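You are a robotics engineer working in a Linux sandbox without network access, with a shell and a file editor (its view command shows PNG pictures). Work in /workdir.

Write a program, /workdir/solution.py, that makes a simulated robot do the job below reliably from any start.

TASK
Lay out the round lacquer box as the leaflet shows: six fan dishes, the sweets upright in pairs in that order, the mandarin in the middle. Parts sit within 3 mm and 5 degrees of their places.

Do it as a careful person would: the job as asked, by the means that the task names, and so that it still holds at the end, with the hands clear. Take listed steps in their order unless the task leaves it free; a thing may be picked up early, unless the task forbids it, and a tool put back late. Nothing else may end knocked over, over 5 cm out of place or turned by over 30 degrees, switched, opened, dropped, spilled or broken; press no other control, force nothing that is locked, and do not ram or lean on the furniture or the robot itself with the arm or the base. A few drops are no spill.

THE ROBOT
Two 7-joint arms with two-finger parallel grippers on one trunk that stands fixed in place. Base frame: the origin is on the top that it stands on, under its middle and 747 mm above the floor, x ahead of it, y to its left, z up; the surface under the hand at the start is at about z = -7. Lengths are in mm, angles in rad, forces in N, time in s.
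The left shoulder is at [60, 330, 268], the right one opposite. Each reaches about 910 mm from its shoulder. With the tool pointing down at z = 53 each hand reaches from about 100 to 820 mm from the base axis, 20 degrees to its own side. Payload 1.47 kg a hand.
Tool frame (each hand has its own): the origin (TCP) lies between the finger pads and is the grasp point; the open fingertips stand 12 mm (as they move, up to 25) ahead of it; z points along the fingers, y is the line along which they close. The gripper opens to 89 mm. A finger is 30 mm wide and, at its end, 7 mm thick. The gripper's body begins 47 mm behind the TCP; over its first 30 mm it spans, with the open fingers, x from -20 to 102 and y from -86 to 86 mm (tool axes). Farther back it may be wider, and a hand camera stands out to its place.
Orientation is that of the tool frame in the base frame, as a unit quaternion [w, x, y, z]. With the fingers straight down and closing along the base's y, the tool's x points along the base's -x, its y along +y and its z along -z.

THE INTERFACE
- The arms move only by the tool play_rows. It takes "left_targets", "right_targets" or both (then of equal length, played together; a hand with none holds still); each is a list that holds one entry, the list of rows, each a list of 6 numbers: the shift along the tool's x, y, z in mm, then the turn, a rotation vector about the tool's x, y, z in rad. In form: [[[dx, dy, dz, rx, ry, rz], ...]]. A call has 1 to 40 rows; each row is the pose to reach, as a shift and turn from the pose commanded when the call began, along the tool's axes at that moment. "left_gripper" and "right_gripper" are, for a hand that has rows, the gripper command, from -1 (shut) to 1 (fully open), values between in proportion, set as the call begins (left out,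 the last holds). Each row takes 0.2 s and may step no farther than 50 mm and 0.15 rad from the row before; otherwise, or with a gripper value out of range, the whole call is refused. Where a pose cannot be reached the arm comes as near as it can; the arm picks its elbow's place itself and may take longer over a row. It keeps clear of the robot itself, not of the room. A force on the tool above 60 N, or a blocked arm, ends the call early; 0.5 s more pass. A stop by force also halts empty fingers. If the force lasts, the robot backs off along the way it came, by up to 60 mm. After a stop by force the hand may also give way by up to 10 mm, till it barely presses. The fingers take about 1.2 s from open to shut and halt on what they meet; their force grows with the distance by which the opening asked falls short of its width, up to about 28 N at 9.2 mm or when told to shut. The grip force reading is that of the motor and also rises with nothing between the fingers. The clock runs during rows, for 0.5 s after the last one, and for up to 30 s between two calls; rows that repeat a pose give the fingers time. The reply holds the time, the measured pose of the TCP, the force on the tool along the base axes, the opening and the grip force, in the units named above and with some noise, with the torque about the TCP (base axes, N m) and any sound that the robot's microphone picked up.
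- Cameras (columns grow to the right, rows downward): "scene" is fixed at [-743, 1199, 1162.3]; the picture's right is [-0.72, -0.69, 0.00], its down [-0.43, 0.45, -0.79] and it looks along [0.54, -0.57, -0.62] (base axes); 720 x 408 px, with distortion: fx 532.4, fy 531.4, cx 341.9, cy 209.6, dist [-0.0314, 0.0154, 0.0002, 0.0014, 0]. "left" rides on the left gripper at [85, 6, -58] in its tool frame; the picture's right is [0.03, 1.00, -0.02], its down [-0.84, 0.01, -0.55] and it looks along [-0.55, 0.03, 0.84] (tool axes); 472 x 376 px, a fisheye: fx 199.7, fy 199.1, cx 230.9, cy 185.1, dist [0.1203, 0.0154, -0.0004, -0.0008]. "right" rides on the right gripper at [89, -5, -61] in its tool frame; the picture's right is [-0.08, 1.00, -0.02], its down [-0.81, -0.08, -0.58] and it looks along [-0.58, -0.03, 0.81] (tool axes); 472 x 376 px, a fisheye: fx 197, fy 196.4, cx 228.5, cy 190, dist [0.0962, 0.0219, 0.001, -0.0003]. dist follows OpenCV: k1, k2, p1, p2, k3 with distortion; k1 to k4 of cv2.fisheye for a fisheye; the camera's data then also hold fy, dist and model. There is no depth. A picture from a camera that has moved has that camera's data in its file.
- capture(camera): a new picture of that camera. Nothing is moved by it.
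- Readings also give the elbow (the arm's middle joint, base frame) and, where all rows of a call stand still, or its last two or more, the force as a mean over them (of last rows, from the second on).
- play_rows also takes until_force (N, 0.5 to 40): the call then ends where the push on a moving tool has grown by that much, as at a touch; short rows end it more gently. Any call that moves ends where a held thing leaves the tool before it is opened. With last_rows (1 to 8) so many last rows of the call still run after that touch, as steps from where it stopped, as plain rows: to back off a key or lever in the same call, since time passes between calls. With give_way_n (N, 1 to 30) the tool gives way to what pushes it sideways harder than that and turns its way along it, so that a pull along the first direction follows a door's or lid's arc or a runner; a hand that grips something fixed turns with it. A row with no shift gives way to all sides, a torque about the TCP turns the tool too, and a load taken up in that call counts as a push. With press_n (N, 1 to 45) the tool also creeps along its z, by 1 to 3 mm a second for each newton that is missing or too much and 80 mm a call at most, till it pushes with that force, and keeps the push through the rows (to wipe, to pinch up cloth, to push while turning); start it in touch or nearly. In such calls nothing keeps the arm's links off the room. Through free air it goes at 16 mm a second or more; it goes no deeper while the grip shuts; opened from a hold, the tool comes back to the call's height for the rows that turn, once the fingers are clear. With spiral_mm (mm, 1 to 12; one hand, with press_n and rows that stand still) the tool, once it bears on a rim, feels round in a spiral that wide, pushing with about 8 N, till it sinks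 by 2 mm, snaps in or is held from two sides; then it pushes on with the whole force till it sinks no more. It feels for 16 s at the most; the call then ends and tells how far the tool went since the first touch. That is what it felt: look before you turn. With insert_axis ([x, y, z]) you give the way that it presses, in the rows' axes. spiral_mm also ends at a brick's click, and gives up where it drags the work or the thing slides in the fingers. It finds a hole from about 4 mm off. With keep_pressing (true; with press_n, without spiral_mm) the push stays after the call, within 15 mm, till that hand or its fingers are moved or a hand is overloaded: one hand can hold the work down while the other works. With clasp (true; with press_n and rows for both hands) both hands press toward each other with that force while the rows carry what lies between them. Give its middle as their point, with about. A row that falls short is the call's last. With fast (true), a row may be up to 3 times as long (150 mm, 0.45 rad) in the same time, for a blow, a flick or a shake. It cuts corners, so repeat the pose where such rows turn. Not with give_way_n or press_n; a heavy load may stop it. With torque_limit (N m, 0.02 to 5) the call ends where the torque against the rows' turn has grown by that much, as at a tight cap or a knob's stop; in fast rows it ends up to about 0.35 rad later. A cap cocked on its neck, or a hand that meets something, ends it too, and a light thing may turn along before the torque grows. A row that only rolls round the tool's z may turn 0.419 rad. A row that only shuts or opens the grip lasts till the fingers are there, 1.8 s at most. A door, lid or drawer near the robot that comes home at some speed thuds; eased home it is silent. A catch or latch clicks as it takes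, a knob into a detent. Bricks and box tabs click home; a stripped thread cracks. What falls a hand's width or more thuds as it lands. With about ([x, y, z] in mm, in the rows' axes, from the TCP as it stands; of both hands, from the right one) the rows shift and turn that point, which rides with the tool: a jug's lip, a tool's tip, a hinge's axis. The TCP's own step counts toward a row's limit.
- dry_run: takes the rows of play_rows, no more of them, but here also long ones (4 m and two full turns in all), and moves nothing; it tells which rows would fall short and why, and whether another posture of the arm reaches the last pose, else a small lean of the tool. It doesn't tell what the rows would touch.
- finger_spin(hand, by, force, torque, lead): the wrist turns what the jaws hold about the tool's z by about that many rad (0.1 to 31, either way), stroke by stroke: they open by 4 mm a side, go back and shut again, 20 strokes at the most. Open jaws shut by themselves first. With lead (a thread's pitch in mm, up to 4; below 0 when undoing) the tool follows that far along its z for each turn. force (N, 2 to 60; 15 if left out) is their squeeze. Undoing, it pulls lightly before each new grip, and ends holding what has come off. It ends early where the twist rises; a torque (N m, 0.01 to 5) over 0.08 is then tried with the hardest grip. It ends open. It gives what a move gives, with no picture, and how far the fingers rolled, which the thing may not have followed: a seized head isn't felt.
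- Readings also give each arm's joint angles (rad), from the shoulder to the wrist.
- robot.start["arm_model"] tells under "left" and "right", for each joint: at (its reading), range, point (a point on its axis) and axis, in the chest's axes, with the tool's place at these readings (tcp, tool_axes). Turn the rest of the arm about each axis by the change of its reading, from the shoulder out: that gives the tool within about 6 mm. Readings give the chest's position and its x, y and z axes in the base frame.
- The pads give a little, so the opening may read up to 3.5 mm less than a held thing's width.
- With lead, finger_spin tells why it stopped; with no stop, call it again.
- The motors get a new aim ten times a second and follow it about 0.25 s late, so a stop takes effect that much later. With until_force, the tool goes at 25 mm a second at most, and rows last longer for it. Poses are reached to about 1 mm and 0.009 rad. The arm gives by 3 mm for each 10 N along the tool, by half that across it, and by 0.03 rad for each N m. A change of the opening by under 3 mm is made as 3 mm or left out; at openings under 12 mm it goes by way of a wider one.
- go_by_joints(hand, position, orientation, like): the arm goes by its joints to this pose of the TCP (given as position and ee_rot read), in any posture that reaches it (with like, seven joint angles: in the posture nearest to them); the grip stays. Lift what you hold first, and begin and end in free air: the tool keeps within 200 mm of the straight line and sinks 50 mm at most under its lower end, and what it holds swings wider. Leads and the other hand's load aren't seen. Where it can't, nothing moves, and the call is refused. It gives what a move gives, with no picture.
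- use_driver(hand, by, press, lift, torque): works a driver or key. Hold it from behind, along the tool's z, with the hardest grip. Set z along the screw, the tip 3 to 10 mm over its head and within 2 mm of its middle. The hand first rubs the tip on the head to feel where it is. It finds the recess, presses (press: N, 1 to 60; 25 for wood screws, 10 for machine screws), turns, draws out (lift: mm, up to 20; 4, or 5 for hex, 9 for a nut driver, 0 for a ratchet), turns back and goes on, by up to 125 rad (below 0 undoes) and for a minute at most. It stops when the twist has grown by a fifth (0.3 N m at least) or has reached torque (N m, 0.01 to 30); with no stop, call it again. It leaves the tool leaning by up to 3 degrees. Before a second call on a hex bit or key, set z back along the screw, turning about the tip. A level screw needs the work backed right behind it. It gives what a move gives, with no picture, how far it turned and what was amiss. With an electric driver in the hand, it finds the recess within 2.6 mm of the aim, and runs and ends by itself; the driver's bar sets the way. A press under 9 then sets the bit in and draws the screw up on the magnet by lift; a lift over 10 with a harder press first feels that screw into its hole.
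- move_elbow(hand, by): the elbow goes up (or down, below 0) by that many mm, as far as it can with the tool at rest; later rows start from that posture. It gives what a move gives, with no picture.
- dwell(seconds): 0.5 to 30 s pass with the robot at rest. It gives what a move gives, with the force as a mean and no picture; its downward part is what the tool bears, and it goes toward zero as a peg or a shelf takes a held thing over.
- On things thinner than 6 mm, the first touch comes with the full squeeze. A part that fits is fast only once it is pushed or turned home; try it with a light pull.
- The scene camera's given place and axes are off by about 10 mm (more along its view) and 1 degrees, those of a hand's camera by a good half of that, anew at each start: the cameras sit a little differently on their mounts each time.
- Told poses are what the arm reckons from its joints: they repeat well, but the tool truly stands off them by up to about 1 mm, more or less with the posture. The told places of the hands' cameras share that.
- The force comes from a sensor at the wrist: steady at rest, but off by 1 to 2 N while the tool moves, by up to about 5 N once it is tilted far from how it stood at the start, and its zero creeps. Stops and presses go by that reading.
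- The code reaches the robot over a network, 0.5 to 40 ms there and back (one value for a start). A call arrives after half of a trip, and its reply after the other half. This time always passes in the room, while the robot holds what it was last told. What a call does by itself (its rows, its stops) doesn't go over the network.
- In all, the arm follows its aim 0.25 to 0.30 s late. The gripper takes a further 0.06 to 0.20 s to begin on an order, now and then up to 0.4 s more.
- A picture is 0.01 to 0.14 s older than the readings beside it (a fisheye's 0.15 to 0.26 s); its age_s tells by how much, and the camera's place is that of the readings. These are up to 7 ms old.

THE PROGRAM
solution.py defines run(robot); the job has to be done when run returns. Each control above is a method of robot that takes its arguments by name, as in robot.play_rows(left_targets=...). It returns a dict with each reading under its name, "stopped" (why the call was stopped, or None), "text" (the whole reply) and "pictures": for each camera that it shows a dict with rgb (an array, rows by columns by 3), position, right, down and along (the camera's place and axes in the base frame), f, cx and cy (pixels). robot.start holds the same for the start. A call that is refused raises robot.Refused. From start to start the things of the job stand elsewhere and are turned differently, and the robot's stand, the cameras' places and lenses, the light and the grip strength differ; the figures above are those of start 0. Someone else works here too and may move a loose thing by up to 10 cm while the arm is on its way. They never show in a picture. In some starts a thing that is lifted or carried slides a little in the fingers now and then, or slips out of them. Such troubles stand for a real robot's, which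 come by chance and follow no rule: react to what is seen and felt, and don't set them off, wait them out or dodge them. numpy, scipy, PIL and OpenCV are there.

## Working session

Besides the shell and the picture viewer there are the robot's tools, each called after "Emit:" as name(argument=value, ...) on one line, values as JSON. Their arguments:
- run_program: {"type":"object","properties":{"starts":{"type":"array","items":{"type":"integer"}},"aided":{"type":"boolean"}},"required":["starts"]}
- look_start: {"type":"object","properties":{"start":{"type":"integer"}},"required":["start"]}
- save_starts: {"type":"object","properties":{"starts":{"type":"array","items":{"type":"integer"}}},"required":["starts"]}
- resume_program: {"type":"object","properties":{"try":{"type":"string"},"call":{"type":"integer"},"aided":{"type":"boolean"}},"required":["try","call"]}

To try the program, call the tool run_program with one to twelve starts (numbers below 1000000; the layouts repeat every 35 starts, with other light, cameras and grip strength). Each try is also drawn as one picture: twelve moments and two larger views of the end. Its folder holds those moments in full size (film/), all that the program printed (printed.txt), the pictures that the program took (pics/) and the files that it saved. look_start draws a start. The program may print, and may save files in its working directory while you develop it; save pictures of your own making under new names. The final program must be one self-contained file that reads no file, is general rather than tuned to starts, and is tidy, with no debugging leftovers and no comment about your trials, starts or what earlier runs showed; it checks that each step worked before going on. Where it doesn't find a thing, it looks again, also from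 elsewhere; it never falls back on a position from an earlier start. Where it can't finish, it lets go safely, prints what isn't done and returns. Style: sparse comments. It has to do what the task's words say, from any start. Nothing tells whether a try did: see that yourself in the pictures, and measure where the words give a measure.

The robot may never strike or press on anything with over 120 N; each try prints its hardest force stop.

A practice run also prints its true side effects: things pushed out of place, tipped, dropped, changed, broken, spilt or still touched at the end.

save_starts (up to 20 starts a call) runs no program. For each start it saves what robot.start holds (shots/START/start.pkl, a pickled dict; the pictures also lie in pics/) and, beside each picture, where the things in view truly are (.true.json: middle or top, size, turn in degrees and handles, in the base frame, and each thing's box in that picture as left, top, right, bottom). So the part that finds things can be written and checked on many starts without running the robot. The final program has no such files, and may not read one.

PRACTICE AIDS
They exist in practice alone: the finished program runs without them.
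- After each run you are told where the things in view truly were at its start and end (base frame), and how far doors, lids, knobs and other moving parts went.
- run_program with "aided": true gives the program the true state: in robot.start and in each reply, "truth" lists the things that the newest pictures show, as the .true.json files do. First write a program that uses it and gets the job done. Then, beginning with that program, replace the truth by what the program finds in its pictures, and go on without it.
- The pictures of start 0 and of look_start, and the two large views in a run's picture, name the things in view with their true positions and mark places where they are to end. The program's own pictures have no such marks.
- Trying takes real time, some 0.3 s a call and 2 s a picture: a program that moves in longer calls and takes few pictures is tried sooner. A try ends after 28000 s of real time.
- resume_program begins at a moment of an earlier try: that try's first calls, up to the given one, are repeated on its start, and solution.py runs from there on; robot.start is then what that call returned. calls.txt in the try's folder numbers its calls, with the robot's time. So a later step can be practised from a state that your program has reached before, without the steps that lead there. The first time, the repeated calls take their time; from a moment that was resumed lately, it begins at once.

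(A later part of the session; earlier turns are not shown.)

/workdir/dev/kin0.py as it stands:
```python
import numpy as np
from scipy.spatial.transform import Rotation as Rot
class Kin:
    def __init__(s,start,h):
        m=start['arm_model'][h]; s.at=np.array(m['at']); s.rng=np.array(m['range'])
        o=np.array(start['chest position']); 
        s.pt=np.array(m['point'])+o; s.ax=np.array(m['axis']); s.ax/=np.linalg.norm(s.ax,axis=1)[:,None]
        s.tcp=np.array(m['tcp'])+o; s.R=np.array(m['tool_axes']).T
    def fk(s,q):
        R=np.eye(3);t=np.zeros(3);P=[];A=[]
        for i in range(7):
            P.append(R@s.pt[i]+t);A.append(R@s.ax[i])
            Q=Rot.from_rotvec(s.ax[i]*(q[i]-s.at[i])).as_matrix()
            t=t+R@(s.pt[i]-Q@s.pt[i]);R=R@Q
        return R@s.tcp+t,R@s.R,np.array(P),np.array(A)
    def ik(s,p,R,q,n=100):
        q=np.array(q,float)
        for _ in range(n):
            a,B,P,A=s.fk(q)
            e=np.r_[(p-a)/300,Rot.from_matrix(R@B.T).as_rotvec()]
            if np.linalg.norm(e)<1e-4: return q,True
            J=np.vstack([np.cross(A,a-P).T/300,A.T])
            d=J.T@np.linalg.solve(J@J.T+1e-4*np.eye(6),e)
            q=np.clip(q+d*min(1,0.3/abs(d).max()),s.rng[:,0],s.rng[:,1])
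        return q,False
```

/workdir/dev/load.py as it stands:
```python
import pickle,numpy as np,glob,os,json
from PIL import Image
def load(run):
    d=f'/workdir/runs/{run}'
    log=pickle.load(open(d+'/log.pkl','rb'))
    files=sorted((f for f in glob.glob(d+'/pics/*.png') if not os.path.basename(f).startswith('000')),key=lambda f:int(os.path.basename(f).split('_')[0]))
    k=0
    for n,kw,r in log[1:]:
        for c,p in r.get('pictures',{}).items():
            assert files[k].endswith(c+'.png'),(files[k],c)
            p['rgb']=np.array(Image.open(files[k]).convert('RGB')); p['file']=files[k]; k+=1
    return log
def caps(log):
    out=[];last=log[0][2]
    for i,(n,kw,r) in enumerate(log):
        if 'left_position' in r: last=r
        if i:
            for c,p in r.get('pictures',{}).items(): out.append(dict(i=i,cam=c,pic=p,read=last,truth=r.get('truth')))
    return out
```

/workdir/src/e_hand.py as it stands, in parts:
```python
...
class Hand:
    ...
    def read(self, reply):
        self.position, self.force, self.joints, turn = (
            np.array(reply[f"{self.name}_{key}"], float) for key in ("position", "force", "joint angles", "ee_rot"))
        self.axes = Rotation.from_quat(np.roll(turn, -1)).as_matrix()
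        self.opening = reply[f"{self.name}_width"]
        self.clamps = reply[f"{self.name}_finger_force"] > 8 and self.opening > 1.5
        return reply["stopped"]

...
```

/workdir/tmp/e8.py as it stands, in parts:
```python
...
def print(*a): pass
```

View /workdir/runs/025_start24/film.png

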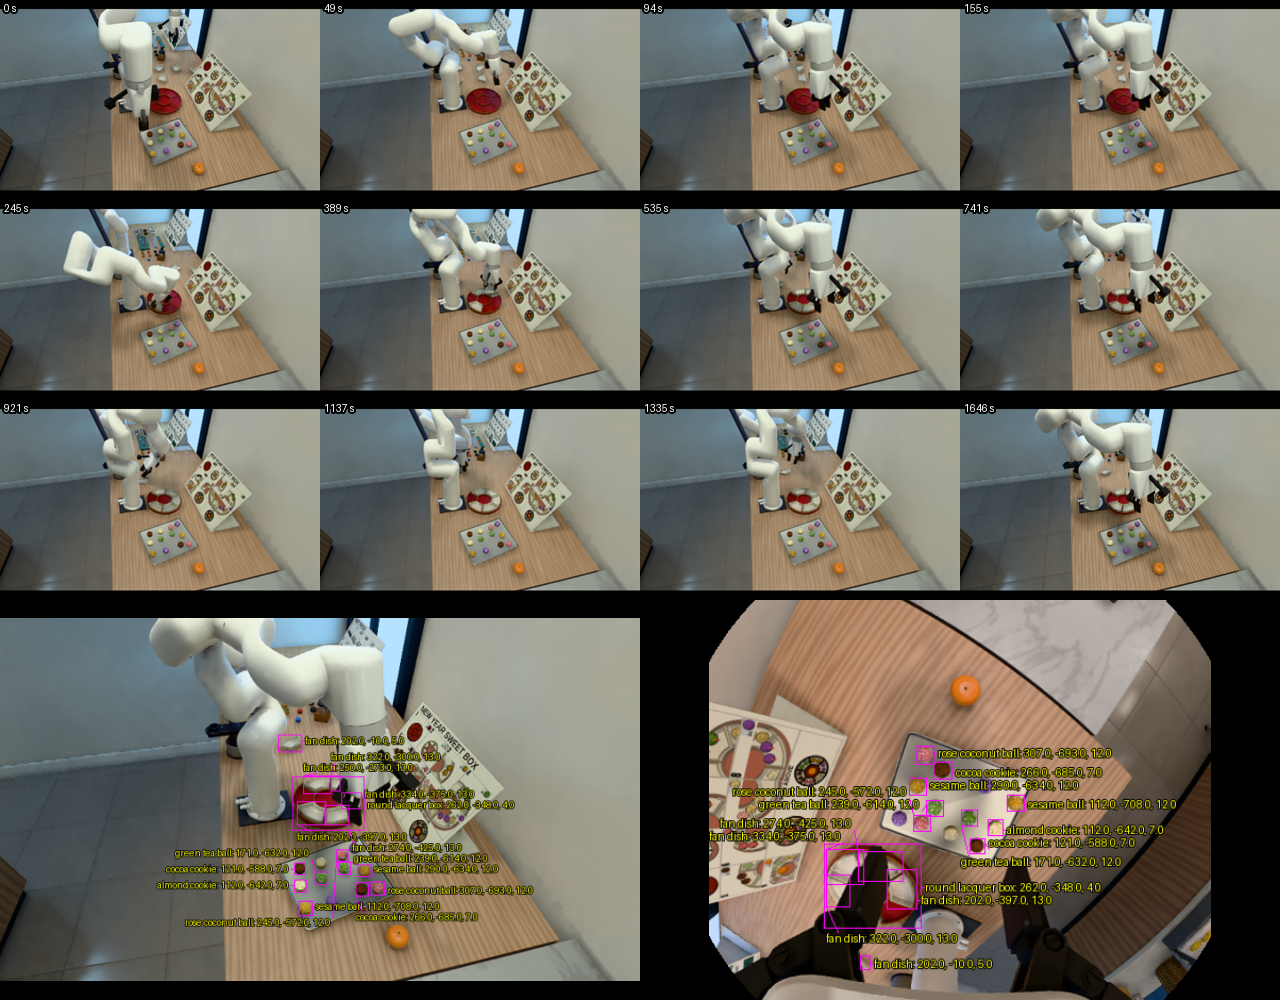

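```bash
cd /workdir && W=260 ./nt 025_start24 255 300; W=260 ./nt 025_start24 368 500; cat tmp/q5.py; python tmp/q5.py 025_start24 384 412
```

```text
259/p40 box True 0.94 E[0.1 -0.3 -0.9] 0.1deg
259/p40 track dish True 1.00 E[0.1 -0.7 -1.1] 0.3deg
259/p40 MISS dish (1,) True [0.1 0.1] E[0.1 -0.7 -1.1] 0.3deg
262/p40 dry [190. -316.9 83.7 2.6 0.3] left hand would fall short: row 22, 23 (row 22: the arm would meet the other arm; short by 31.0 mm and 0.0 rad; no clear posture reaches the last pose
263/p40 dry [190. -317. 45.6 1.1 0.7] right hand would fall short: row 30 (row 30: the arm would meet the robot's body; short by 11.0 mm and 0.0 rad; no clear posture reaches the last pose
264/p40 PLAN dish left 10.32 [106. -129.2 30.5 4.4 0.] None [116. -153.1 30.5 4.6 0.] [0. -1.1 -30.5] 72.85
271/p41 track dish True 1.00 E[0.1 0.3 0.1] 0.4deg
275/p41 lower 0.69 [-0.1 -0.6 0.6] None
277/p41 grip 48.85 59.00 20.50
279/p41 held (array([-0.2, -1. , -0.6]), 0)
280/p41 lower 0.20 [0. -0.5 -0.2] None
282/p41 lower 2.00 [0.2 -0.9 0.9] stop5 
284/p41 grip 66.85 66.20 0.10
289/p42 track dish True 1.00 E[-0.3 -0.7 0.1] 0.4deg
292/p42 straighten [0.5 -0.6 0. 2.4 0. 1.1 -0.]
293/p42 dry [190. -316.9 83.7 2.6 0.3] left hand would fall short: row 16 (row 16: the arm would meet the other arm; short by 25.0 mm and 0.0 rad; another posture of the arm reaches the las
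296/p42 dry [190. -317. 45.6 1.1 0.7] right hand would fall short: row 31 (row 31: the arm would meet the robot's body; short by 28.0 mm and 0.0 rad; no clear posture reaches the last pose
297/p42 PLAN dish left 10.13 [115.7 -154. 30.5 1.5 0.] None [176. -177.1 30.5 1.3 0.] [0. 1.1 -30.5] 72.85
370/p49 PLAN dish right 9.59 [176.4 -104.9 30.4 2.1 0.] None [116. -105.1 30.5 1.8 0.] [0. -1.1 -30.5] 72.85
374/p50 track dish True 0.96 E[0. 0.2 0.3] -0.3deg
376/p50 lower 0.12 [0. 0.8 0.2] None
378/p50 grip 48.85 59.00 20.10
381/p50 held (array([0.3, -0.1, -0.4]), 0)
382/p50 lower 0.09 [-0.1 0.6 -0.8] None
384/p50 lower 1.89 [0.1 1. 0.8] stop4
386/p50 grip 66.85 66.20 0.00
390/p50 STOP the arm fell short [0. 1. -0.3]
390/p50 PRINT Trying again: the arm fell short
395/p50 PLAN dish left 8.32 [119.6 -105.1 38.2 1.4 0.3] (4,) [190. -316.9 44.7 2.6 0.3] [-3.6 1.1 -38.2] 72.85
400/p51 track dish True 1.00 E[-0.2 -0.8 0.1] 0.3deg
401/p51 STOP the arm fell short [-1.1 -0.6 -0.2]
401/p51 PRINT Trying again: the arm fell short
405/p51 dry [190. -317. 45.6 1.1 0.7] right hand would fall short: row 30 (row 30: the arm would meet the robot's body; short by 11.0 mm and 0.0 rad; no clear posture reaches the last pose
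406/p51 PLAN dish left 10.04 [114.8 -106.1 30.5 1.4 0.] None [92. -129.1 30.5 1.5 0.] [0. 1.1 -30.5] 72.85
410/p52 track dish True 0.99 E[-0. -0.7 0.1] 0.2deg
411/p52 STOP the arm fell short [-1. -0.5 -0.2]
411/p52 PRINT Trying again: the arm fell short
415/p52 PLAN dish right 9.54 [115. -106. 30.4 4.9 0.] None [176. -141.1 30.5 5.3 0.] [0. 1.1 -30.5] 72.85
420/p53 track dish True 0.96 E[0.9 -0. 0.3] -0.3deg
422/p53 lower -0.08 [-0.3 0.6 -0.2] None
424/p53 grip 48.85 59.00 20.60
426/p53 held (array([-0.8, -0.3, -0.3]), 0)
427/p53 lower 0.49 [-0.5 0.8 -0.8] None
429/p53 lower 2.19 [-0.7 0.3 0.2] stop4
431/p53 grip 66.85 66.20 0.10
436/p54 track dish True 0.99 E[-0. -0.3 0.3] -0.1deg
440/p54 dry [190. -316.9 83.7 2.6 0.3] left hand would fall short: row 20, 21 (row 20: the arm would meet the robot's body; short by 10.0 mm and 0.0 rad; no clear posture reaches the last p
441/p54 dry [190. -317. 45.6 1.1 0.7] right hand would fall short: row 30 (row 30: the arm would meet the robot's body; short by 6.0 mm and 0.0 rad; no clear posture reaches the last pose 
442/p54 PLAN dish right 9.51 [176. -140.6 30.4 5.3 0.] None [164. -117.1 30.5 5.2 0.] [0. 1.1 -30.5] 72.85
447/p55 track dish True 0.99 E[0.2 -0.2 0.3] -0.1deg
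449/p55 lower 0.02 [-0.5 0.8 -0.1] None
451/p55 grip 48.85 59.00 20.80
453/p55 held (array([-1.2, 0.5, -0.6]), 0)
454/p55 lower 0.19 [-0.6 0.7 -0.9] None
456/p55 lower 2.19 [-0.6 0.9 0.2] stop4
458/p55 grip 66.85 66.20 0.00
463/p56 track dish True 1.00 E[1.1 -0.7 0.3] -0.1deg
467/p56 dry [190. -316.9 83.7 2.6 0.3] left hand would fall short: row 20, 21 (row 20: the arm would meet the robot's body; short by 11.0 mm and 0.0 rad; no clear posture reaches the last p
468/p56 PLAN dish right 9.52 [167.5 -117. 39. 5.2 0.7] (4,) [190. -317. 45.6 1.1 0.7] [-3.5 1.1 -39.] 72.85
473/p57 track dish True 1.00 E[0.9 -0.6 0.3] -0.1deg
475/p57 lower 0.43 [-0.4 0.7 -0.5] None
477/p57 grip 48.85 57.60 16.70
481/p57 STOP the arm fell short [-0.5 1. -1.]
481/p57 STOP the arm fell short [-0.5 1. -1.]
481/p57 PRINT Trying again: the arm fell short
484/p57 lower 0.53 [-0.5 0.5 -0.9] None
486/p57 grip 65.85 67.00 0.10
494/p59 detect dish (array([163.9, -115.9, -0.]), 150) unseen g ['d1.26E[0.7 0. 0.3] -0.8deg']
497/p59 dry [190. -316.9 83.7 2.6 0.3] left hand would fall short: row 20, 21 (row 20: the arm would meet the robot's body; short by 11.0 mm and 0.0 rad; no clear posture reaches the last p
498/p59 PLAN dish right 9.53 [163.7 -118.3 30.5 5.2 0.] None [164. -93.1 30.5 5.1 0.] [0. 1.1 -30.5] 72.85
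exec(open('/workdir/dev/off.py').read())
L=load(sys.argv[1])
for i in range(int(sys.argv[2]),int(sys.argv[3])):
    n,k,r=L[i]; h='right' if 'right_targets' in k or k.get('hand')=='right' or k.get('camera')=='right' else 'left'
    if 'refused' in r: print(i,n,r); continue
    t=r['text']; t=t[:t.index('clock')] if 'clock' in t else t
    print(i,n,h[0],len(k.get(h+'_targets',[[]])[0]),*[r.get(h+'_'+x) for x in('position','force','joint angles')],t[:230].replace('\n',' '))
384 play_rows r 5 [114.6, -105.0, 25.8] [0.1, 1.0, 0.8] [0.855, -0.368, 0.674, 3.063, 0.567, 0.429, 0.974] 
385 play_rows r 2 [114.5, -105.1, 25.7] [-0.2, 0.7, 0.0] [0.855, -0.368, 0.674, 3.063, 0.565, 0.429, 0.974] 
386 play_rows r 2 [114.5, -105.1, 25.7] [-0.1, 0.7, -0.1] [0.855, -0.368, 0.674, 3.063, 0.565, 0.429, 0.974] 
387 play_rows r 7 [114.6, -105.0, 39.4] [-0.1, 0.7, -0.2] [0.871, -0.459, 0.651, 3.06, 0.564, 0.525, 0.972] 
388 play_rows r 5 [114.2, -105.1, 85.8] [-0.2, 0.7, -0.1] [0.89, -0.712, 0.576, 3.023, 0.513, 0.812, 0.981] 
389 dry_run r 3 None None None every row is in reach
390 play_rows r 7 [21.9, -94.1, 85.6] [0.0, 1.0, -0.3] [1.162, -0.787, 0.901, 2.988, 0.571, 0.82, 1.26] 
391 play_rows r 4 [22.4, -94.2, 85.5] [-0.2, 0.5, 0.0] [1.161, -0.785, 0.897, 2.988, 0.572, 0.82, 1.257] 
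392 play_rows r 25 [178.6, -561.6, 85.5] [-0.2, 0.6, 0.0] [-1.159, -0.48, 0.199, 2.95, -0.136, 0.681, 1.742] 
393 play_rows r 15 [178.4, -561.5, 325.7] [-0.5, 0.8, -0.3] [-0.7, -1.035, -0.229, 2.567, -0.265, 1.356, 0.284] 
394 play_rows r 7 [242.2, -686.6, 324.9] [-0.3, 0.8, -0.1] [-0.613, -0.513, -0.391, 2.278, -0.244, 1.103, 0.208] 
395 dry_run l 21 None None None every row is in reach
396 dry_run l 12 None None None every row is in reach
397 play_rows l 20 [487.0, 288.6, 204.7] [0.2, -0.6, 1.1] [1.381, -0.747, -1.237, 2.353, -0.616, 0.958, -0.51] 
398 play_rows l 20 [187.3, -110.8, 80.5] [-0.8, -0.5, 0.0] [3.058, -1.082, -1.698, 2.108, -0.887, 1.138, -1.333] 
399 play_rows l 2 [187.3, -110.8, 80.5] [-0.7, -0.4, 0.0] [3.058, -1.082, -1.698, 2.108, -0.887, 1.136, -1.335] 
400 capture l 0 None None None taken
401 play_rows l 5 [166.8, -109.8, 76.4] [-1.1, -0.6, -0.2] [3.061, -1.293, -1.609, 2.121, -1.063, 1.272, -1.197] 
402 play_rows l 4 [166.7, -110.2, 84.8] [-1.1, -0.4, -0.2] [3.058, -1.302, -1.583, 2.115, -1.059, 1.299, -1.19] 
403 play_rows l 20 [483.3, 280.7, 205.5] [0.1, -1.0, 0.8] [1.574, -1.162, -1.234, 2.318, -0.991, 1.257, -0.227] 
404 play_rows l 20 [241.1, 685.7, 327.2] [0.0, -0.6, -0.1] [0.389, -1.089, -0.88, 2.19, -0.948, 1.593, 0.775] 
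405 dry_run r 30 None None None right hand would fall short: row 30 (row 30: the arm would meet the robot's body; short by 11.0 mm and 0.0 rad; no clear posture reaches the last pose from here; it does with the tool turned by [0.07, 0.192, -0.157] rad about the 
406 dry_run l 15 None None None every row is in reach
407 dry_run l 12 None None None every row is in reach
408 play_rows l 20 [488.1, 288.5, 203.2] [0.3, -0.6, 0.6] [1.576, -1.161, -1.25, 2.297, -0.986, 1.262, -0.258] 
409 play_rows l 20 [186.7, -113.1, 81.0] [-0.8, -0.7, -0.2] [3.06, -1.3, -1.6, 2.072, -1.054, 1.314, -1.243] 
410 capture l 0 None None None taken
411 play_rows l 6 [182.4, -112.7, 79.7] [-1.0, -0.5, -0.2] [3.06, -1.257, -1.614, 2.098, -1.054, 1.272, -1.223] 
```

```bash
cd /workdir && grep "PLAN\|PRINT\|STOP\|PUSH\|dry\|detect" runs/025_start29/notes.txt | sed -E 's/ +/ /g' | cut -c1-210 | head -40; echo; grep "PLAN\|PRINT\|STOP\|PUSH\|dry\|detect" runs/025_start30/notes.txt | sed -E 's/ +/ /g; s/hand would fall short//' | cut -c1-170 | head -90
```

```text
69/p20 dry [ 265.8 -379.1 116.6 3.4 0.1] left hand would fall short: row 4, 5, 6 (row 4: the arm is stretched; short by 5.0 mm and 0.035 rad; no clear posture reaches the last pose from here)
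70/p20 dry [ 329. -391.9 103.2 3.1 0. ] left hand would fall short: row 4, 5 (row 4: the arm is stretched; short by 39.0 mm and 0.384 rad; no clear posture reaches the last pose from here; i
71/p20 dry [ 268.6 -394.2 130. 3.7 0.1] left hand would fall short: row 3, 4, 5, 6 (row 3: the arm is stretched; short by 17.0 mm and 0.105 rad; no clear posture reaches the last pose from h
72/p20 dry [ 305.6 -467. 103.2 3.1 0. ] left hand would fall short: row 12, 13 (row 12: the arm is stretched; short by 114.0 mm and 0.0 rad; no clear posture reaches the last pose from here)
73/p20 dry [ 338. -341.7 103.2 3.1 0. ] left hand would fall short: row 11, 12, 13 (row 11: the arm is stretched; short by 7.0 mm and 0.0 rad; no clear posture reaches the last pose from her
74/p20 dry [ 300.5 -427.4 130. 3.7 0.1] left hand would fall short: row 3, 4, 5, 6 (row 3: the arm is stretched; short by 57.0 mm and 0.297 rad; no clear posture reaches the last pose from h
75/p20 dry [ 335.6 -390.2 136.7 3.9 0.1] left hand would fall short: row 2, 3, 4, 5 (row 2: the arm is stretched; short by 30.0 mm and 0.157 rad; no clear posture reaches the last pose from h
75/p20 detect dish (array([ 305.7, -467.3, 0. ]), 650) unseen ssggccrraattm ['d1.18E[-0.8 0.7 0.7] 0.7deg', 'd1.15E[-0.3 1. 0.7] 0.4deg', 'd1.14E[0.5 0.6 0.7] -0.3deg', 'd1.13E[0.6 1.2 0.7] 0.3deg', 'd1.07E[0.2
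75/p20 detect mandarin (array([ 305.7, -467.3, 0. ]), 650) unseen ssggccrraatt ['m0.96[ 378.5 -409.1 11.5]']
85/p22 detect sesame ball (array([ 269.6, -717.3, 0. ]), 170) unseen ['c1.00E[0.9 0.2 0.7]', 'c0.98E[-0.4 -1.5 0.7]', 's1.00E[ 0. -0.2 0.7]', 's1.00E[1.8 1.3 0.7]', 't1.00[ 301.7 -730. 4. ]', 't1.00[ 173.1 -652
86/p22 PLAN dish right 0.32 [ 319.8 -281.8 34.3 1.5 0. ] (2,) [ 381.5 -450.2 42. 2.2 0. ] [ 0. -1.1 -34.3] 72.24
111/p25 PLAN dish right 0.33 [ 194.6 -155.1 34.3 2.2 0. ] (3,) [ 328.6 -393.7 43.8 3.1 0. ] [ 0. -1.1 -34.3] 72.24
133/p28 PLAN dish right 0.34 [ 414.2 -261.6 34.3 1.3 0. ] (1,) [ 358.1 -525. 43.8 1.3 0. ] [ 0. -1.1 -34.3] 72.24
158/p31 PLAN dish right 0.56 [434.7 -85.4 34.3 1.9 0. ] (0,) [ 280.9 -542.8 43.8 3.6 0. ] [ 0. 1.1 -34.3] 72.24
187/p34 PLAN dish right 1.16 [306.4 -43.8 36.9 2. 0.2] (5,) [ 227.9 -487.8 44.7 5.7 0.2] [ -3.4 -1.1 -36.9] 72.24
221/p36 PRINT Trying again: the dish does not go into its place
224/p36 STOP stopped in row 18 (right hand): the held thing left the tool; the commanded pose is now the measured one [-0.7 -0.1 -1. ]
238/p38 detect dish (array([310.5, -43.7, 0. ]), 150) unseen d ['d1.02E[ 1.3 -1. 0.7] -0.4deg']
246/p40 detect dish (array([ 230.9, -486.7, 51.6]), 150) unseen d ['d1.02E[ 1.3 -1. 0.7] -0.4deg']
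263/p48 detect dish (array([ 304.8, -466.5, 1.2]), 650) unseen ['d1.03E[ 0.3 -0.2 0.7] -0.3deg', 'd1.03E[ 0.4 -0.8 0.7] -0.0deg']
263/p48 detect mandarin (array([ 304.8, -466.5, 1.2]), 650) unseen ['m0.88[ 559.3 -769.2 -0. ]']
269/p50 detect sesame ball (array([ 269.7, -717.4, 0. ]), 170) unseen ['c1.00E[1.1 0.6 0.7]', 's1.00E[ 0.3 -0.1 0.7]', 'c0.99E[ 0.1 -1.3 0.7]', 's1.00E[2.1 1.5 0.7]', 't1.00[ 302. -729.7 4. ]', 't1.00[ 173.5 -6
270/p50 PLAN dish right 0.60 [ 378.5 -242.7 34.3 3.4 0. ] (5,) [ 228.9 -483.6 43.1 5.7 0. ] [ 0. -1.1 -34.3] 72.24
294/p53 dry [ 191.6 -368. 37.5 4.9 0.7] right hand would fall short: row 3 (row 3: the arm would meet the robot's body; short by 21.0 mm and 0.0 rad; another posture of the arm reaches the l
295/p53 dry [ 188.5 -317.4 97.5 5. 0.7] right hand would fall short: row 3, 4, 5 (row 3: the arm would meet the robot's body; short by 8.0 mm and 0.017 rad; another posture of the arm reache
296/p53 dry [ 193.1 -342.5 37.5 4.9 0.7] right hand would fall short: row 4 (row 4: the arm would meet the robot's body; short by 26.0 mm and 0.0 rad; another posture of the arm reaches the l
299/p53 dry [ 193.1 -355.4 97.5 2.8 0.7] left hand would fall short: row 13, 14, 15, 17, 18 (row 13: the arm would meet the other arm; short by 21.0 mm and 0.035 rad; another posture of the a
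300/p53 dry [ 191.6 -368. 37.5 4.9 0.7] right hand would fall short: row 8 (row 8: the arm would meet the robot's body; short by 21.0 mm and 0.0 rad; another posture of the arm reaches the l
301/p53 dry [ 188.5 -317.4 97.5 5. 0.7] right hand would fall short: row 8, 9, 10 (row 8: the arm would meet the robot's body; short by 6.0 mm and 0.052 rad; another posture of the arm reach
302/p53 dry [ 193.1 -355.4 97.5 2.8 0.7] left hand would fall short: row 13, 14, 15 (row 13: the arm would meet the other arm; short by 21.0 mm and 0.035 rad; another posture of the arm reach
303/p53 dry [ 193.1 -342.5 37.5 4.9 0.7] right hand would fall short: row 9 (row 9: the arm would meet the robot's body; short by 28.0 mm and 0.0 rad; another posture of the arm reaches the l
304/p53 dry [ 191.6 -368. 37.5 4.9 0.7] right hand would fall short: row 8 (row 8: the arm would meet the robot's body; short by 21.0 mm and 0.0 rad; another posture of the arm reaches the l
305/p53 dry [ 188.5 -317.4 97.5 5. 0.7] right hand would fall short: row 8, 9, 10 (row 8: the arm would meet the robot's body; short by 6.0 mm and 0.052 rad; another posture of the arm reach
306/p53 dry [ 193.1 -355.4 97.5 2.8 0.7] left hand would fall short: row 13, 14, 15 (row 13: the arm would meet the other arm; short by 21.0 mm and 0.035 rad; another posture of the arm reach
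307/p53 dry [ 193.1 -342.5 37.5 4.9 0.7] right hand would fall short: row 9 (row 9: the arm would meet the robot's body; short by 28.0 mm and 0.0 rad; another posture of the arm reaches the l
308/p53 dry [ 191.6 -368. 37.5 4.9 0.7] right hand would fall short: row 8 (row 8: the arm would meet the robot's body; short by 21.0 mm and 0.0 rad; another posture of the arm reaches the l
309/p53 dry [ 188.5 -317.4 97.5 5. 0.7] right hand would fall short: row 8, 9, 10 (row 8: the arm would meet the robot's body; short by 6.0 mm and 0.052 rad; another posture of the arm reach
310/p53 dry [ 193.1 -355.4 97.5 2.8 0.7] left hand would fall short: row 13, 14, 15, 17, 18 (row 13: the arm would meet the other arm; short by 21.0 mm and 0.035 rad; another posture of the a
311/p53 dry [ 193.1 -342.5 37.5 4.9 0.7] right hand would fall short: row 9 (row 9: the arm would meet the robot's body; short by 28.0 mm and 0.0 rad; another posture of the arm reaches the l
314/p53 PRINT Trying again: no grasp is in reach

106/p28 detect dish (array([ 239.9, -433.8, 0. ]), 650) unseen ssggccrraattm ['d1.17E[ 0.2 -0.1 0.9] 0.2deg', 'd1.16E[-0.6 -1. 0.9] 0.3deg', 'd1.12E[-0.5 -0.9 0.9] -0.8de
106/p28 detect mandarin (array([ 239.9, -433.8, 0. ]), 650) unseen ssggccrraatt ['m0.84[ -14. -657.9 0. ]']
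112/p30 detect sesame ball (array([ 286.9, -706.8, 0. ]), 170) unseen ['c1.00E[ 0.7 -1.1 0.7]', 'c1.00E[-0.1 -0.8 0.7]', 's1.00E[ 0. -0.5 0.7]', 's1.00E[ 0.2 -0.4 0.7]', 
113/p30 PLAN dish right 5.42 [ 327.2 -270.4 37.5 2.3 0.3] (4,) [ 206. -373.9 44.8 5.5 0.3] [ 3.7 -33.4 -37.5] 18.57
123/p31 STOP stopped in row 7 (right hand): the held thing left the tool; the commanded pose is now the measured one [-0.2 0.3 -0.2]
123/p31 PRINT Trying again: stopped in row 7 (right hand): the held thing left the tool; the commanded pose is now the measured one
135/p33 detect dish (array([ 343.5, -240.2, -0. ]), 150) unseen ['d1.17E[ 0.2 -0.1 0.9] 0.2deg', 'd1.16E[-0.6 -1. 0.9] 0.3deg', 'd1.03E[0.4 0.2 0.9] 0.5deg', 'd0.99E[-1.2
136/p33 PLAN dish right 5.40 [ 405.7 -277.4 37.5 2.5 0.3] (4,) [ 206. -373.9 44.8 5.5 0.3] [ 3.7 -33.4 -37.5] 18.57
173/p36 PRINT Trying again: the dish does not go into its place
189/p38 detect dish (array([ 415.6, -243.7, 5.6]), 150) unseen ['d1.17E[ 0.2 -0.1 0.9] 0.2deg', 'd1.16E[-0.6 -1. 0.9] 0.3deg', 'd1.03E[0.4 0.2 0.9] 0.5deg', 'd0.99E[-1.2 
190/p38 PLAN dish right 5.22 [ 226. -218.6 37.5 1.2 0.3] (4,) [ 172.1 -426.2 45.2 0.6 0.3] [ 3.7 33.4 -37.5] 18.57
213/p41 PLAN dish right 2.39 [402.6 -69.3 36.7 1.2 0.2] (5,) [ 175.4 -471.6 43.9 6.1 0.2] [ -3.5 -1. -36.7] 69.45
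237/p44 PLAN dish right 3.90 [152.1 -53.7 33.9 3.6 0. ] (3,) [ 277.3 -370. 41.2 4.3 0. ] [ 10.1 -33.4 -33.9] 18.57
260/p47 PLAN dish right 0.42 [ 442.9 -175.7 34.2 4.4 0. ] (2,) [ 307.1 -401.9 41.4 5.5 0. ] [ 0. 1. -34.2] 69.45
283/p50 PLAN dish right 0.37 [ 412.9 -242. 34.2 4.6 0. ] (1,) [ 303.2 -476. 41. 4.7 0. ] [ 0. 1. -34.2] 69.45
288/p51 PLAN dish right 0.33 [ 408.7 -254.6 34.2 4.7 0. ] (1,) [ 303.2 -476. 41. 4.7 0. ] [ 0. 1. -34.2] 69.45
310/p54 PLAN dish right 0.77 [599.6 -99.8 34.2 0.5 0. ] (0,) [ 236.5 -508.7 41.1 3.9 0. ] [ 0. 1. -34.2] 69.45
339/p57 PLAN sesam right 1.26 [ 182.2 -689.5 37.2 4.5 0. ] (0, 1) [ 243.5 -510.2 43.8 3.9 0. ] [ -8. 0. -33.4] 41.40
367/p60 PLAN sesam right 1.41 [ 251.9 -642.9 37.2 3.2 0. ] (0, -1) [ 227.1 -509. 43.5 3.8 0. ] [ 8. 0. -33.4] 41.40
390/p63 PUSH sesam right 0.25 [ 212.2 -525.4 47.3 3.7 0. ] (0, -1) [ 211. -528.9 47.3 3.7 0. ] [ 0. -20.5 -37.2] 63.94
403/p65 PLAN green right 1.31 [ 359.2 -624.9 37.2 5.5 0. ] (1, -1) [ 297.5 -483.2 43.6 4.6 0. ] [ 8. 0. -33.4] 41.40
427/p68 PUSH green right 0.06 [ 318.6 -506.4 39.6 4.8 0. ] (1, -1) [ 322.5 -508.8 39.6 4.8 0. ] [ 0. -32.8 -29.3] 88.70
440/p70 PLAN green right 1.91 [ 327.9 -759.6 37.2 4.7 0. ] (1, 1) [ 307.1 -468.9 44.2 4.7 0. ] [ -8. 0. -33.4] 41.40
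466/p73 PUSH green right 0.06 [ 313.4 -462.4 52.3 4.6 0. ] (1, 1) [ 317.1 -465.1 52.3 4.6 0. ] [ 0. -4. -41.8] 31.02
481/p75 PLAN cocoa right 2.69 [ 256.2 -695. 36.5 4.1 0. ] (2, -1) [ 310.3 -410.2 43.5 2.3 0. ] [ -8. 0. -32.7] 43.23
505/p78 PUSH cocoa right 2.69 [ 333.2 -417.1 39.7 1.5 0. ] (2, -1) [ 335.8 -418.2 39.7 1.5 0. ] [ -8. 17.4 -29. ] 63.94
518/p80 PLAN cocoa right 3.12 [ 219.7 -776.1 36.5 4.4 0. ] (2, 1) [ 304.8 -394.9 43.9 2.4 0. ] [ 8. 0. -32.7] 43.23
543/p83 PUSH cocoa left 8.15 [ 326.3 -375.1 34. 3.5 0.3] (2, 1) [ 329.1 -372.6 34. 3.5 0.3] [ 6.7 29.7 -23.4] 88.70
561/p85 PLAN rose right 2.95 [ 306.1 -615.7 38.4 2.3 0.7] (3, 1) [ 237.1 -358.7 45. 0.3 0.7] [ -7.9 0. -34.5] 41.40
585/p88 PUSH rose right 1.13 [ 226.4 -359.7 56.1 0.5 0.3] (3, 1) [ 225. -355.7 56.1 0.5 0.3] [ 2.4 -4. -45.5] 31.02
600/p90 PLAN rose right 3.49 [ 307.4 -698. 38.4 5.6 0.7] (3, -1) [ 269.6 -365.9 45.1 6. 0.7] [ -7.9 0. -34.5] 41.40
625/p93 PUSH rose right 1.01 [ 280.6 -336.9 40.1 6. 0. ] (3, -1) [ 282.2 -332.5 40.1 5.9 0. ] [ -8. -32.8 -29.3] 88.70
638/p95 PLAN almon right 4.68 [ 375.9 -683. 36.9 5.4 0.7] (4, 1) [ 170.1 -416.7 45.3 5.2 0.7] [ -7.8 0. -33. ] 43.23
661/p98 PUSH almon right 5.82 [ 158.1 -418.6 42. 5.9 0.7] (4, 1) [ 154.9 -420.2 42. 5.9 0.7] [ -2.9 17.4 -31.1] 63.94
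679/p102 PLAN almon right 4.20 [ 255.1 -780.8 37.8 3.5 0.5] (4, -1) [ 191.8 -378.6 45.8 1.1 0.5] [ -4. 0. -33.9] 43.23
706/p105 PUSH almon right 6.13 [ 193.1 -366.1 41.8 0.2 0.7] (4, -1) [ 193.2 -361.6 41.8 0.2 0.7] [ -2.9 -17.4 -31.1] 63.94
720/p107 dry [ 180.1 -366.9 102. 0.9 0.5] right : row 1, 2, 3 (row 1: the arm would meet the robot's body; short by 5.0 mm and 0.017 rad; no clear posture reaches the las
721/p107 dry [ 181.1 -365.9 102. 1. 0.7] right : row 2, 3, 4 (row 2: the arm would meet the robot's body; short by 5.0 mm and 0.035 rad; no clear posture reaches the last
722/p107 dry [ 174.5 -355.7 96.3 0.8 0.8] right : row 2, 3, 4 (row 2: the arm would meet the robot's body; short by 12.0 mm and 0.087 rad; no clear posture reaches the la
723/p107 dry [ 171.8 -357.7 95.7 0.9 0.7] right : row 1, 2, 3 (row 1: the arm would meet the robot's body; short by 15.0 mm and 0.07 rad; no clear posture reaches the las
724/p107 PUSH almon right 13.32 [ 186.5 -362.3 41.5 0.9 0.8] (4, -1) [ 184.6 -359.7 41.5 0.9 0.8] [ -7.4 -17.4 -30.6] 63.94
731/p108 STOP the arm fell short [ 0.2 -0.1 0. ]
732/p108 STOP the arm fell short [ 0. -0.2 -0.2]
732/p108 PRINT Trying again: the arm fell short
733/p108 STOP the arm fell short [ 0.2 -0.2 -0.2]
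734/p108 dry [ 183.9 -359.7 90. 0.9 0.8] right : row 1, 2, 3, 4 (row 1: the arm would meet the robot's body; short by 49.0 mm and 0.0 rad; no clear posture reaches the la
735/p108 dry [ 183.9 -359.7 90. 0.9 0.8] right : row 1, 2, 3 (row 1: the arm would meet the robot's body; short by 49.0 mm and 0.0 rad; another posture of the arm reaches
736/p108 dry [ 183.9 -359.7 90. 0.9 0.8] right : row 1, 2, 3 (row 1: the arm would meet the robot's body; short by 49.0 mm and 0.0 rad; no clear posture reaches the last 
737/p108 dry [ 183.9 -359.7 90. 0.9 0.8] right : row 1, 2, 3, 4 (row 1: the arm would meet the robot's body; short by 49.0 mm and 0.0 rad; no clear posture reaches the la
738/p108 dry [ 183.9 -359.7 90. 0.9 0.8] right : row 1, 2, 3 (row 1: the arm would meet the robot's body; short by 49.0 mm and 0.0 rad; another posture of the arm reaches
739/p108 dry [ 183.9 -359.7 90. 0.9 0.8] right : row 1, 2, 3, 4 (row 1: the arm would meet the robot's body; short by 49.0 mm and 0.0 rad; another posture of the arm reac
740/p108 dry [ 183.9 -359.7 90. 0.9 0.8] right : row 1, 2, 3 (row 1: the arm would meet the robot's body; short by 49.0 mm and 0.0 rad; no clear posture reaches the last 
741/p108 dry [ 183.9 -359.7 90. 0.9 0.8] right : row 1, 2, 3, 4 (row 1: the arm would meet the robot's body; short by 49.0 mm and 0.0 rad; no clear posture reaches the la
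742/p108 dry [ 183.9 -359.7 90. 0.9 0.8] right : row 1, 2, 3, 4 (row 1: the arm would meet the robot's body; short by 49.0 mm and 0.0 rad; no clear posture reaches the la
743/p108 dry [ 183.9 -359.7 90. 0.9 0.8] right : row 1, 2, 3 (row 1: the arm would meet the robot's body; short by 49.0 mm and 0.0 rad; another posture of the arm reaches
744/p108 dry [ 183.9 -359.7 90. 0.9 0.8] right : row 1, 2, 3 (row 1: the arm would meet the robot's body; short by 49.0 mm and 0.0 rad; another posture of the arm reaches
745/p108 dry [ 183.9 -359.7 90. 0.9 0.8] right : row 1, 2, 3 (row 1: the arm would meet the robot's body; short by 49.0 mm and 0.0 rad; another posture of the arm reaches
746/p108 STOP the arm fell short [ 0.1 -0.1 -0.1]
746/p108 PRINT Trying again: the arm fell short
747/p108 STOP the arm fell short [ 0.2 -0.2 -0.2]
748/p108 dry [ 183.9 -359.7 90. 0.9 0.8] right : row 1 (row 1: the arm would meet the robot's body; short by 49.0 mm and 0.0 rad; another posture of the arm reaches the l
749/p108 dry [ 183.9 -359.7 90. 0.9 0.8] right : row 1 (row 1: the arm would meet the robot's body; short by 49.0 mm and 0.0 rad; another posture of the arm reaches the l
750/p108 dry [ 183.9 -359.7 90. 0.9 0.8] right : row 1, 2 (row 1: the arm would meet the robot's body; short by 49.0 mm and 0.0 rad; another posture of the arm reaches th
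751/p108 dry [ 183.9 -359.7 90. 0.9 0.8] right : row 1 (row 1: the arm would meet the robot's body; short by 49.0 mm and 0.0 rad; another posture of the arm reaches the l
752/p108 dry [ 183.9 -359.7 90. 0.9 0.8] right : row 1 (row 1: the arm would meet the robot's body; short by 49.0 mm and 0.0 rad; another posture of the arm reaches the l
753/p108 dry [ 183.9 -359.7 90. 0.9 0.8] right : row 1 (row 1: the arm would meet the robot's body; short by 49.0 mm and 0.0 rad; another posture of the arm reaches the l
754/p108 dry [ 183.9 -359.7 90. 0.9 0.8] right : row 1 (row 1: the arm would meet the robot's body; short by 49.0 mm and 0.0 rad; another posture of the arm reaches the l
755/p108 dry [ 183.9 -359.7 90. 0.9 0.8] right : row 1 (row 1: the arm would meet the robot's body; short by 49.0 mm and 0.0 rad; another posture of the arm reaches the l
756/p108 dry [ 183.9 -359.7 90. 0.9 0.8] right : row 1 (row 1: the arm would meet the robot's body; short by 49.0 mm and 0.0 rad; another posture of the arm reaches the l
757/p108 dry [ 183.9 -359.7 90. 0.9 0.8] right : row 1 (row 1: the arm would meet the robot's body; short by 49.0 mm and 0.0 rad; another posture of the arm reaches the l
757/p108 PRINT Trying again: no viewpoint is in reach
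758/p108 STOP the arm fell short [ 0.1 -0.3 -0.4]
759/p108 dry [ 183.9 -359.7 90. 0.9 0.8] right : row 1 (row 1: the arm would meet the robot's body; short by 49.0 mm and 0.0 rad; another posture of the arm reaches the l
760/p108 dry [ 183.9 -359.7 90. 0.9 0.8] right : row 1 (row 1: the arm would meet the robot's body; short by 49.0 mm and 0.0 rad; another posture of the arm reaches the l
761/p108 dry [ 183.9 -359.7 90. 0.9 0.8] right : row 1 (row 1: the arm would meet the robot's body; short by 49.0 mm and 0.0 rad; another posture of the arm reaches the l
762/p108 dry [ 183.9 -359.7 90. 0.9 0.8] right : row 1 (row 1: the arm would meet the robot's body; short by 49.0 mm and 0.0 rad; another posture of the arm reaches the l
763/p108 dry [ 183.9 -359.7 90. 0.9 0.8] right : row 1 (row 1: the arm would meet the robot's body; short by 49.0 mm and 0.0 rad; another posture of the arm reaches the l
764/p108 dry [ 183.9 -359.7 90. 0.9 0.8] right : row 1, 2 (row 1: the arm would meet the robot's body; short by 49.0 mm and 0.0 rad; another posture of the arm reaches th
765/p108 dry [ 183.9 -359.7 90. 0.9 0.8] right : row 1 (row 1: the arm would meet the robot's body; short by 49.0 mm and 0.0 rad; another posture of the arm reaches the l
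766/p108 dry [ 183.9 -359.7 90. 0.9 0.8] right : row 1 (row 1: the arm would meet the robot's body; short by 49.0 mm and 0.0 rad; another posture of the arm reaches the l
767/p108 dry [ 183.9 -359.7 90. 0.9 0.8] right : row 1 (row 1: the arm would meet the robot's body; short by 49.0 mm and 0.0 rad; another posture of the arm reaches the l
768/p108 dry [ 183.9 -359.7 90. 0.9 0.8] right : row 1 (row 1: the arm would meet the robot's body; short by 49.0 mm and 0.0 rad; another posture of the arm reaches the l
768/p108 PRINT Trying again: no viewpoint is in reach
769/p108 STOP the arm fell short [ 0.1 -0.2 0. ]
770/p108 dry [ 183.9 -359.7 90. 0.9 0.8] right : row 1 (row 1: the arm would meet the robot's body; short by 49.0 mm and 0.0 rad; another posture of the arm reaches the l
771/p108 dry [ 183.9 -359.7 90. 0.9 0.8] right : row 1 (row 1: the arm would meet the robot's body; short by 49.0 mm and 0.0 rad; another posture of the arm reaches the l
772/p108 dry [ 183.9 -359.7 90. 0.9 0.8] right : row 1 (row 1: the arm would meet the robot's body; short by 49.0 mm and 0.0 rad; another posture of the arm reaches the l
773/p108 dry [ 183.9 -359.7 90. 0.9 0.8] right : row 1 (row 1: the arm would meet the robot's body; short by 49.0 mm and 0.0 rad; another posture of the arm reaches the l
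774/p108 dry [ 183.9 -359.7 90. 0.9 0.8] right : row 1 (row 1: the arm would meet the robot's body; short by 49.0 mm and 0.0 rad; another posture of the arm reaches the l
775/p108 dry [ 183.9 -359.7 90. 0.9 0.8] right : row 1, 2 (row 1: the arm would meet the robot's body; short by 49.0 mm and 0.0 rad; another posture of the arm reaches th
```

View /workdir/runs/025_start29/film.png

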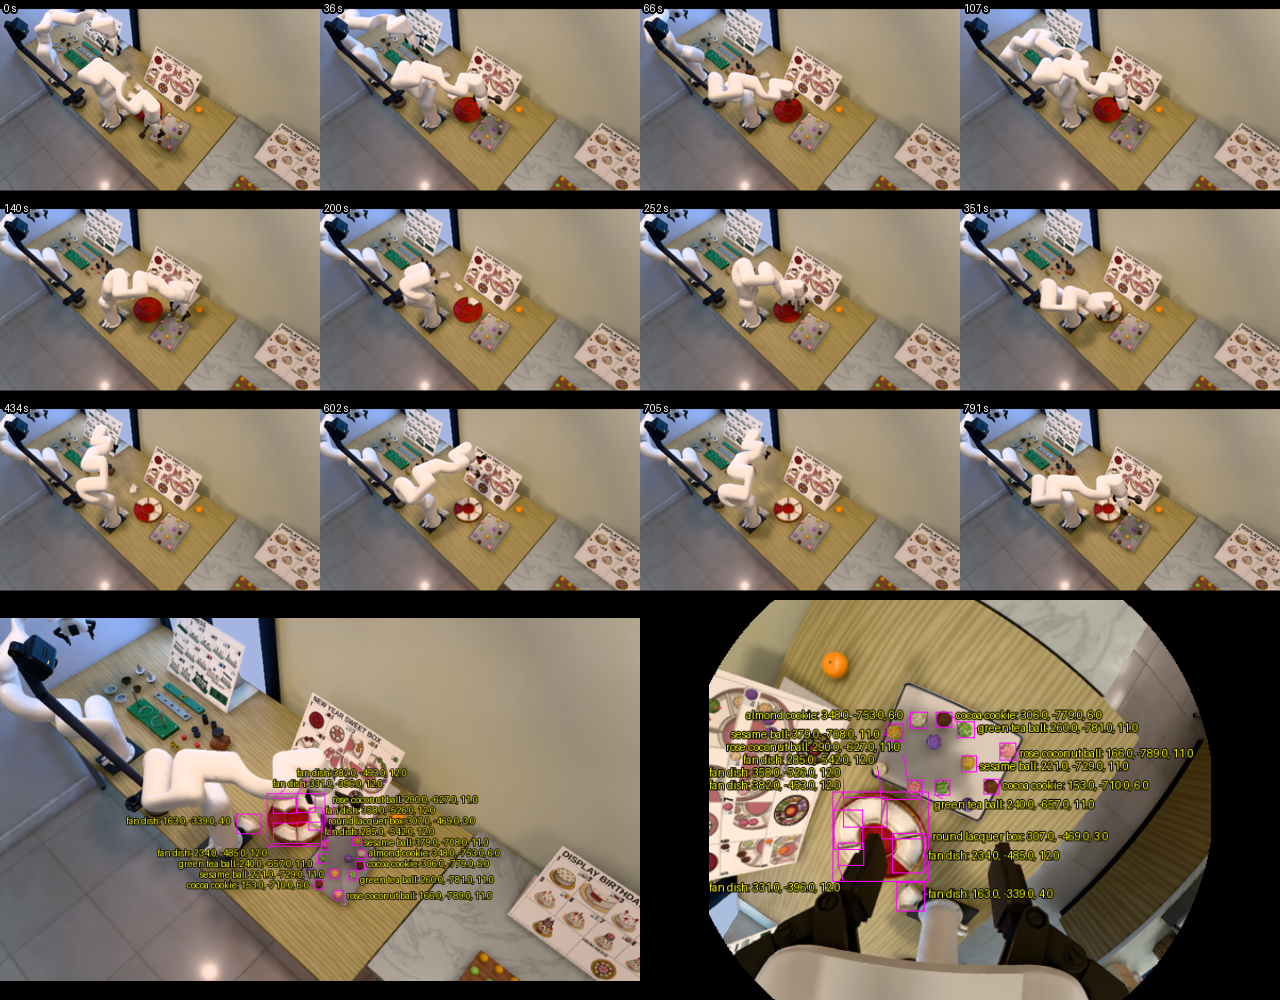

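```bash
cd /workdir && cat > tmp/w1.py <<'E'
exec(open('/workdir/dev/off.py').read())
from kin0 import Kin
st=pickle.load(open('/workdir/shots/0/start.pkl','rb'))
for h in('right','left'):
    K=Kin(st,h); print(h,K.rng.T)
    p,R,P,A=K.fk(np.zeros(7)); print(p,R.T); print(np.c_[P,A])
E
python tmp/w1.py; python - <<'E'
import json,glob,numpy as np
for s in range(35):
    T={}
    for f in glob.glob(f'/workdir/shots/{s}/**/*.true.json',recursive=True):
        d=json.load(open(f)); d=d['things'] if isinstance(d,dict) else d
        for t in d:
            if 'centre' in t: T[t['name'],tuple(t['centre'])]=t
    r=lambda t:min(np.hypot(t['centre'][0]-60,t['centre'][1]+330),np.hypot(t['centre'][0]-60,t['centre'][1]-330))
    b=[t for t in T.values() if 'lacquer' in t['name']]
    print(s,b and (b[0]['centre'][:2],round(r(b[0]))),'dish',sorted(round(r(t)) for t in T.values() if 'fan dish' in t['name'])[:2],'sw',[round(f([r(t) for t in T.values() if 'ball' in t['name'] or 'cookie' in t['name']]or[0])) for f in(min,max)])
E
```

```text
right [[-3.05 -2.02 -3.05 -0.05 -3.05 -1.66 -3.05]
 [ 3.05  2.06  3.05  3.16  3.05  3.11  3.05]]
[ -40.84 -330.23 1150.49] [[-1. -0. -0.]
 [ 0. -1.  0.]
 [-0.  0.  1.]]
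[[  60.1  -330.2   268.1     0.      0.      1.  ]
 [  60.1  -330.2   268.1     0.      1.      0.  ]
 [  60.13 -330.21  561.14    0.     -0.      1.  ]
 [ 112.57 -330.21  561.13    0.      1.     -0.  ]
 [  35.09 -330.19  903.66   -0.      0.      1.  ]
 [  35.09 -330.19  903.66   -0.      1.     -0.  ]
 [ -40.89 -330.19 1000.69   -0.      0.      1.  ]]
left [[-3.05 -2.02 -3.05 -0.05 -3.05 -1.66 -3.05]
 [ 3.05  2.06  3.05  3.16  3.05  3.11  3.05]]
[ -40.88  329.67 1150.43] [[-1.  0.  0.]
 [-0. -1. -0.]
 [ 0. -0.  1.]]
[[  60.1   329.8   268.1     0.      0.     -1.  ]
 [  60.1   329.8   268.1     0.      1.      0.  ]
 [  60.1   329.75  561.15    0.     -0.     -1.  ]
 [ 112.56  329.81  561.13    0.      1.     -0.  ]
 [  35.1   329.79  903.66   -0.      0.     -1.  ]
 [  35.1   329.79  903.66    0.      1.     -0.  ]
 [ -40.9   329.76 1000.63   -0.      0.     -1.  ]]
0 ([345.0, 169.0], 327) dish [147, 209] sw [204, 394]
1 ([287.0, -109.0], 317) dish [143, 196] sw [116, 310]
2 ([323.0, -45.0], 388) dish [153, 212] sw [153, 366]
3 ([293.0, -293.0], 236) dish [179, 278] sw [268, 440]
4 ([353.0, 191.0], 324) dish [135, 240] sw [195, 400]
5 ([328.0, -308.0], 269) dish [235, 308] sw [193, 422]
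6 ([308.0, -42.0], 380) dish [182, 237] sw [184, 364]
7 ([361.0, -30.0], 425) dish [142, 270] sw [141, 380]
8 ([345.0, -173.0], 325) dish [161, 307] sw [223, 386]
9 ([363.0, -59.0], 407) dish [167, 178] sw [136, 320]
10 ([307.0, 112.0], 329) dish [124, 204] sw [131, 359]
11 ([296.0, -356.0], 237) dish [232, 284] sw [276, 468]
12 ([351.0, -133.0], 351) dish [224, 284] sw [227, 403]
13 ([276.0, -326.0], 216) dish [261, 277] sw [232, 434]
14 ([321.0, -32.0], 396) dish [191, 196] sw [197, 382]
15 ([254.0, -395.0], 205) dish [230, 300] sw [313, 436]
16 ([345.0, 5.0], 432) dish [176, 237] sw [264, 408]
17 ([310.0, -195.0], 284) dish [160, 252] sw [190, 381]
18 ([231.0, -6.0], 366) dish [139, 205] sw [169, 381]
19 ([292.0, 108.0], 321) dish [134, 147] sw [162, 353]
20 ([362.0, 54.0], 409) dish [144, 157] sw [214, 406]
21 ([342.0, -283.0], 286) dish [278, 288] sw [226, 427]
22 ([332.0, -5.0], 424) dish [156, 188] sw [235, 465]
23 ([310.0, -271.0], 257) dish [294, 329] sw [173, 423]
24 ([261.0, -348.0], 202) dish [205, 290] sw [265, 439]
25 ([338.0, -68.0], 382) dish [133, 207] sw [117, 336]
26 ([327.0, -298.0], 269) dish [257, 298] sw [128, 315]
27 ([353.0, 92.0], 377) dish [155, 192] sw [247, 470]
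28 ([263.0, -114.0], 296) dish [201, 274] sw [165, 374]
29 ([304.0, -468.0], 280) dish [103, 218] sw [373, 512]
30 ([240.0, -434.0], 208) dish [173, 268] sw [359, 506]
31 ([342.0, -33.0], 410) dish [204, 223] sw [110, 355]
32 ([336.0, -72.0], 378) dish [134, 187] sw [186, 374]
33 ([311.0, -32.0], 390) dish [177, 245] sw [103, 318]
34 ([342.0, -468.0], 314) dish [140, 242] sw [356, 591]
```

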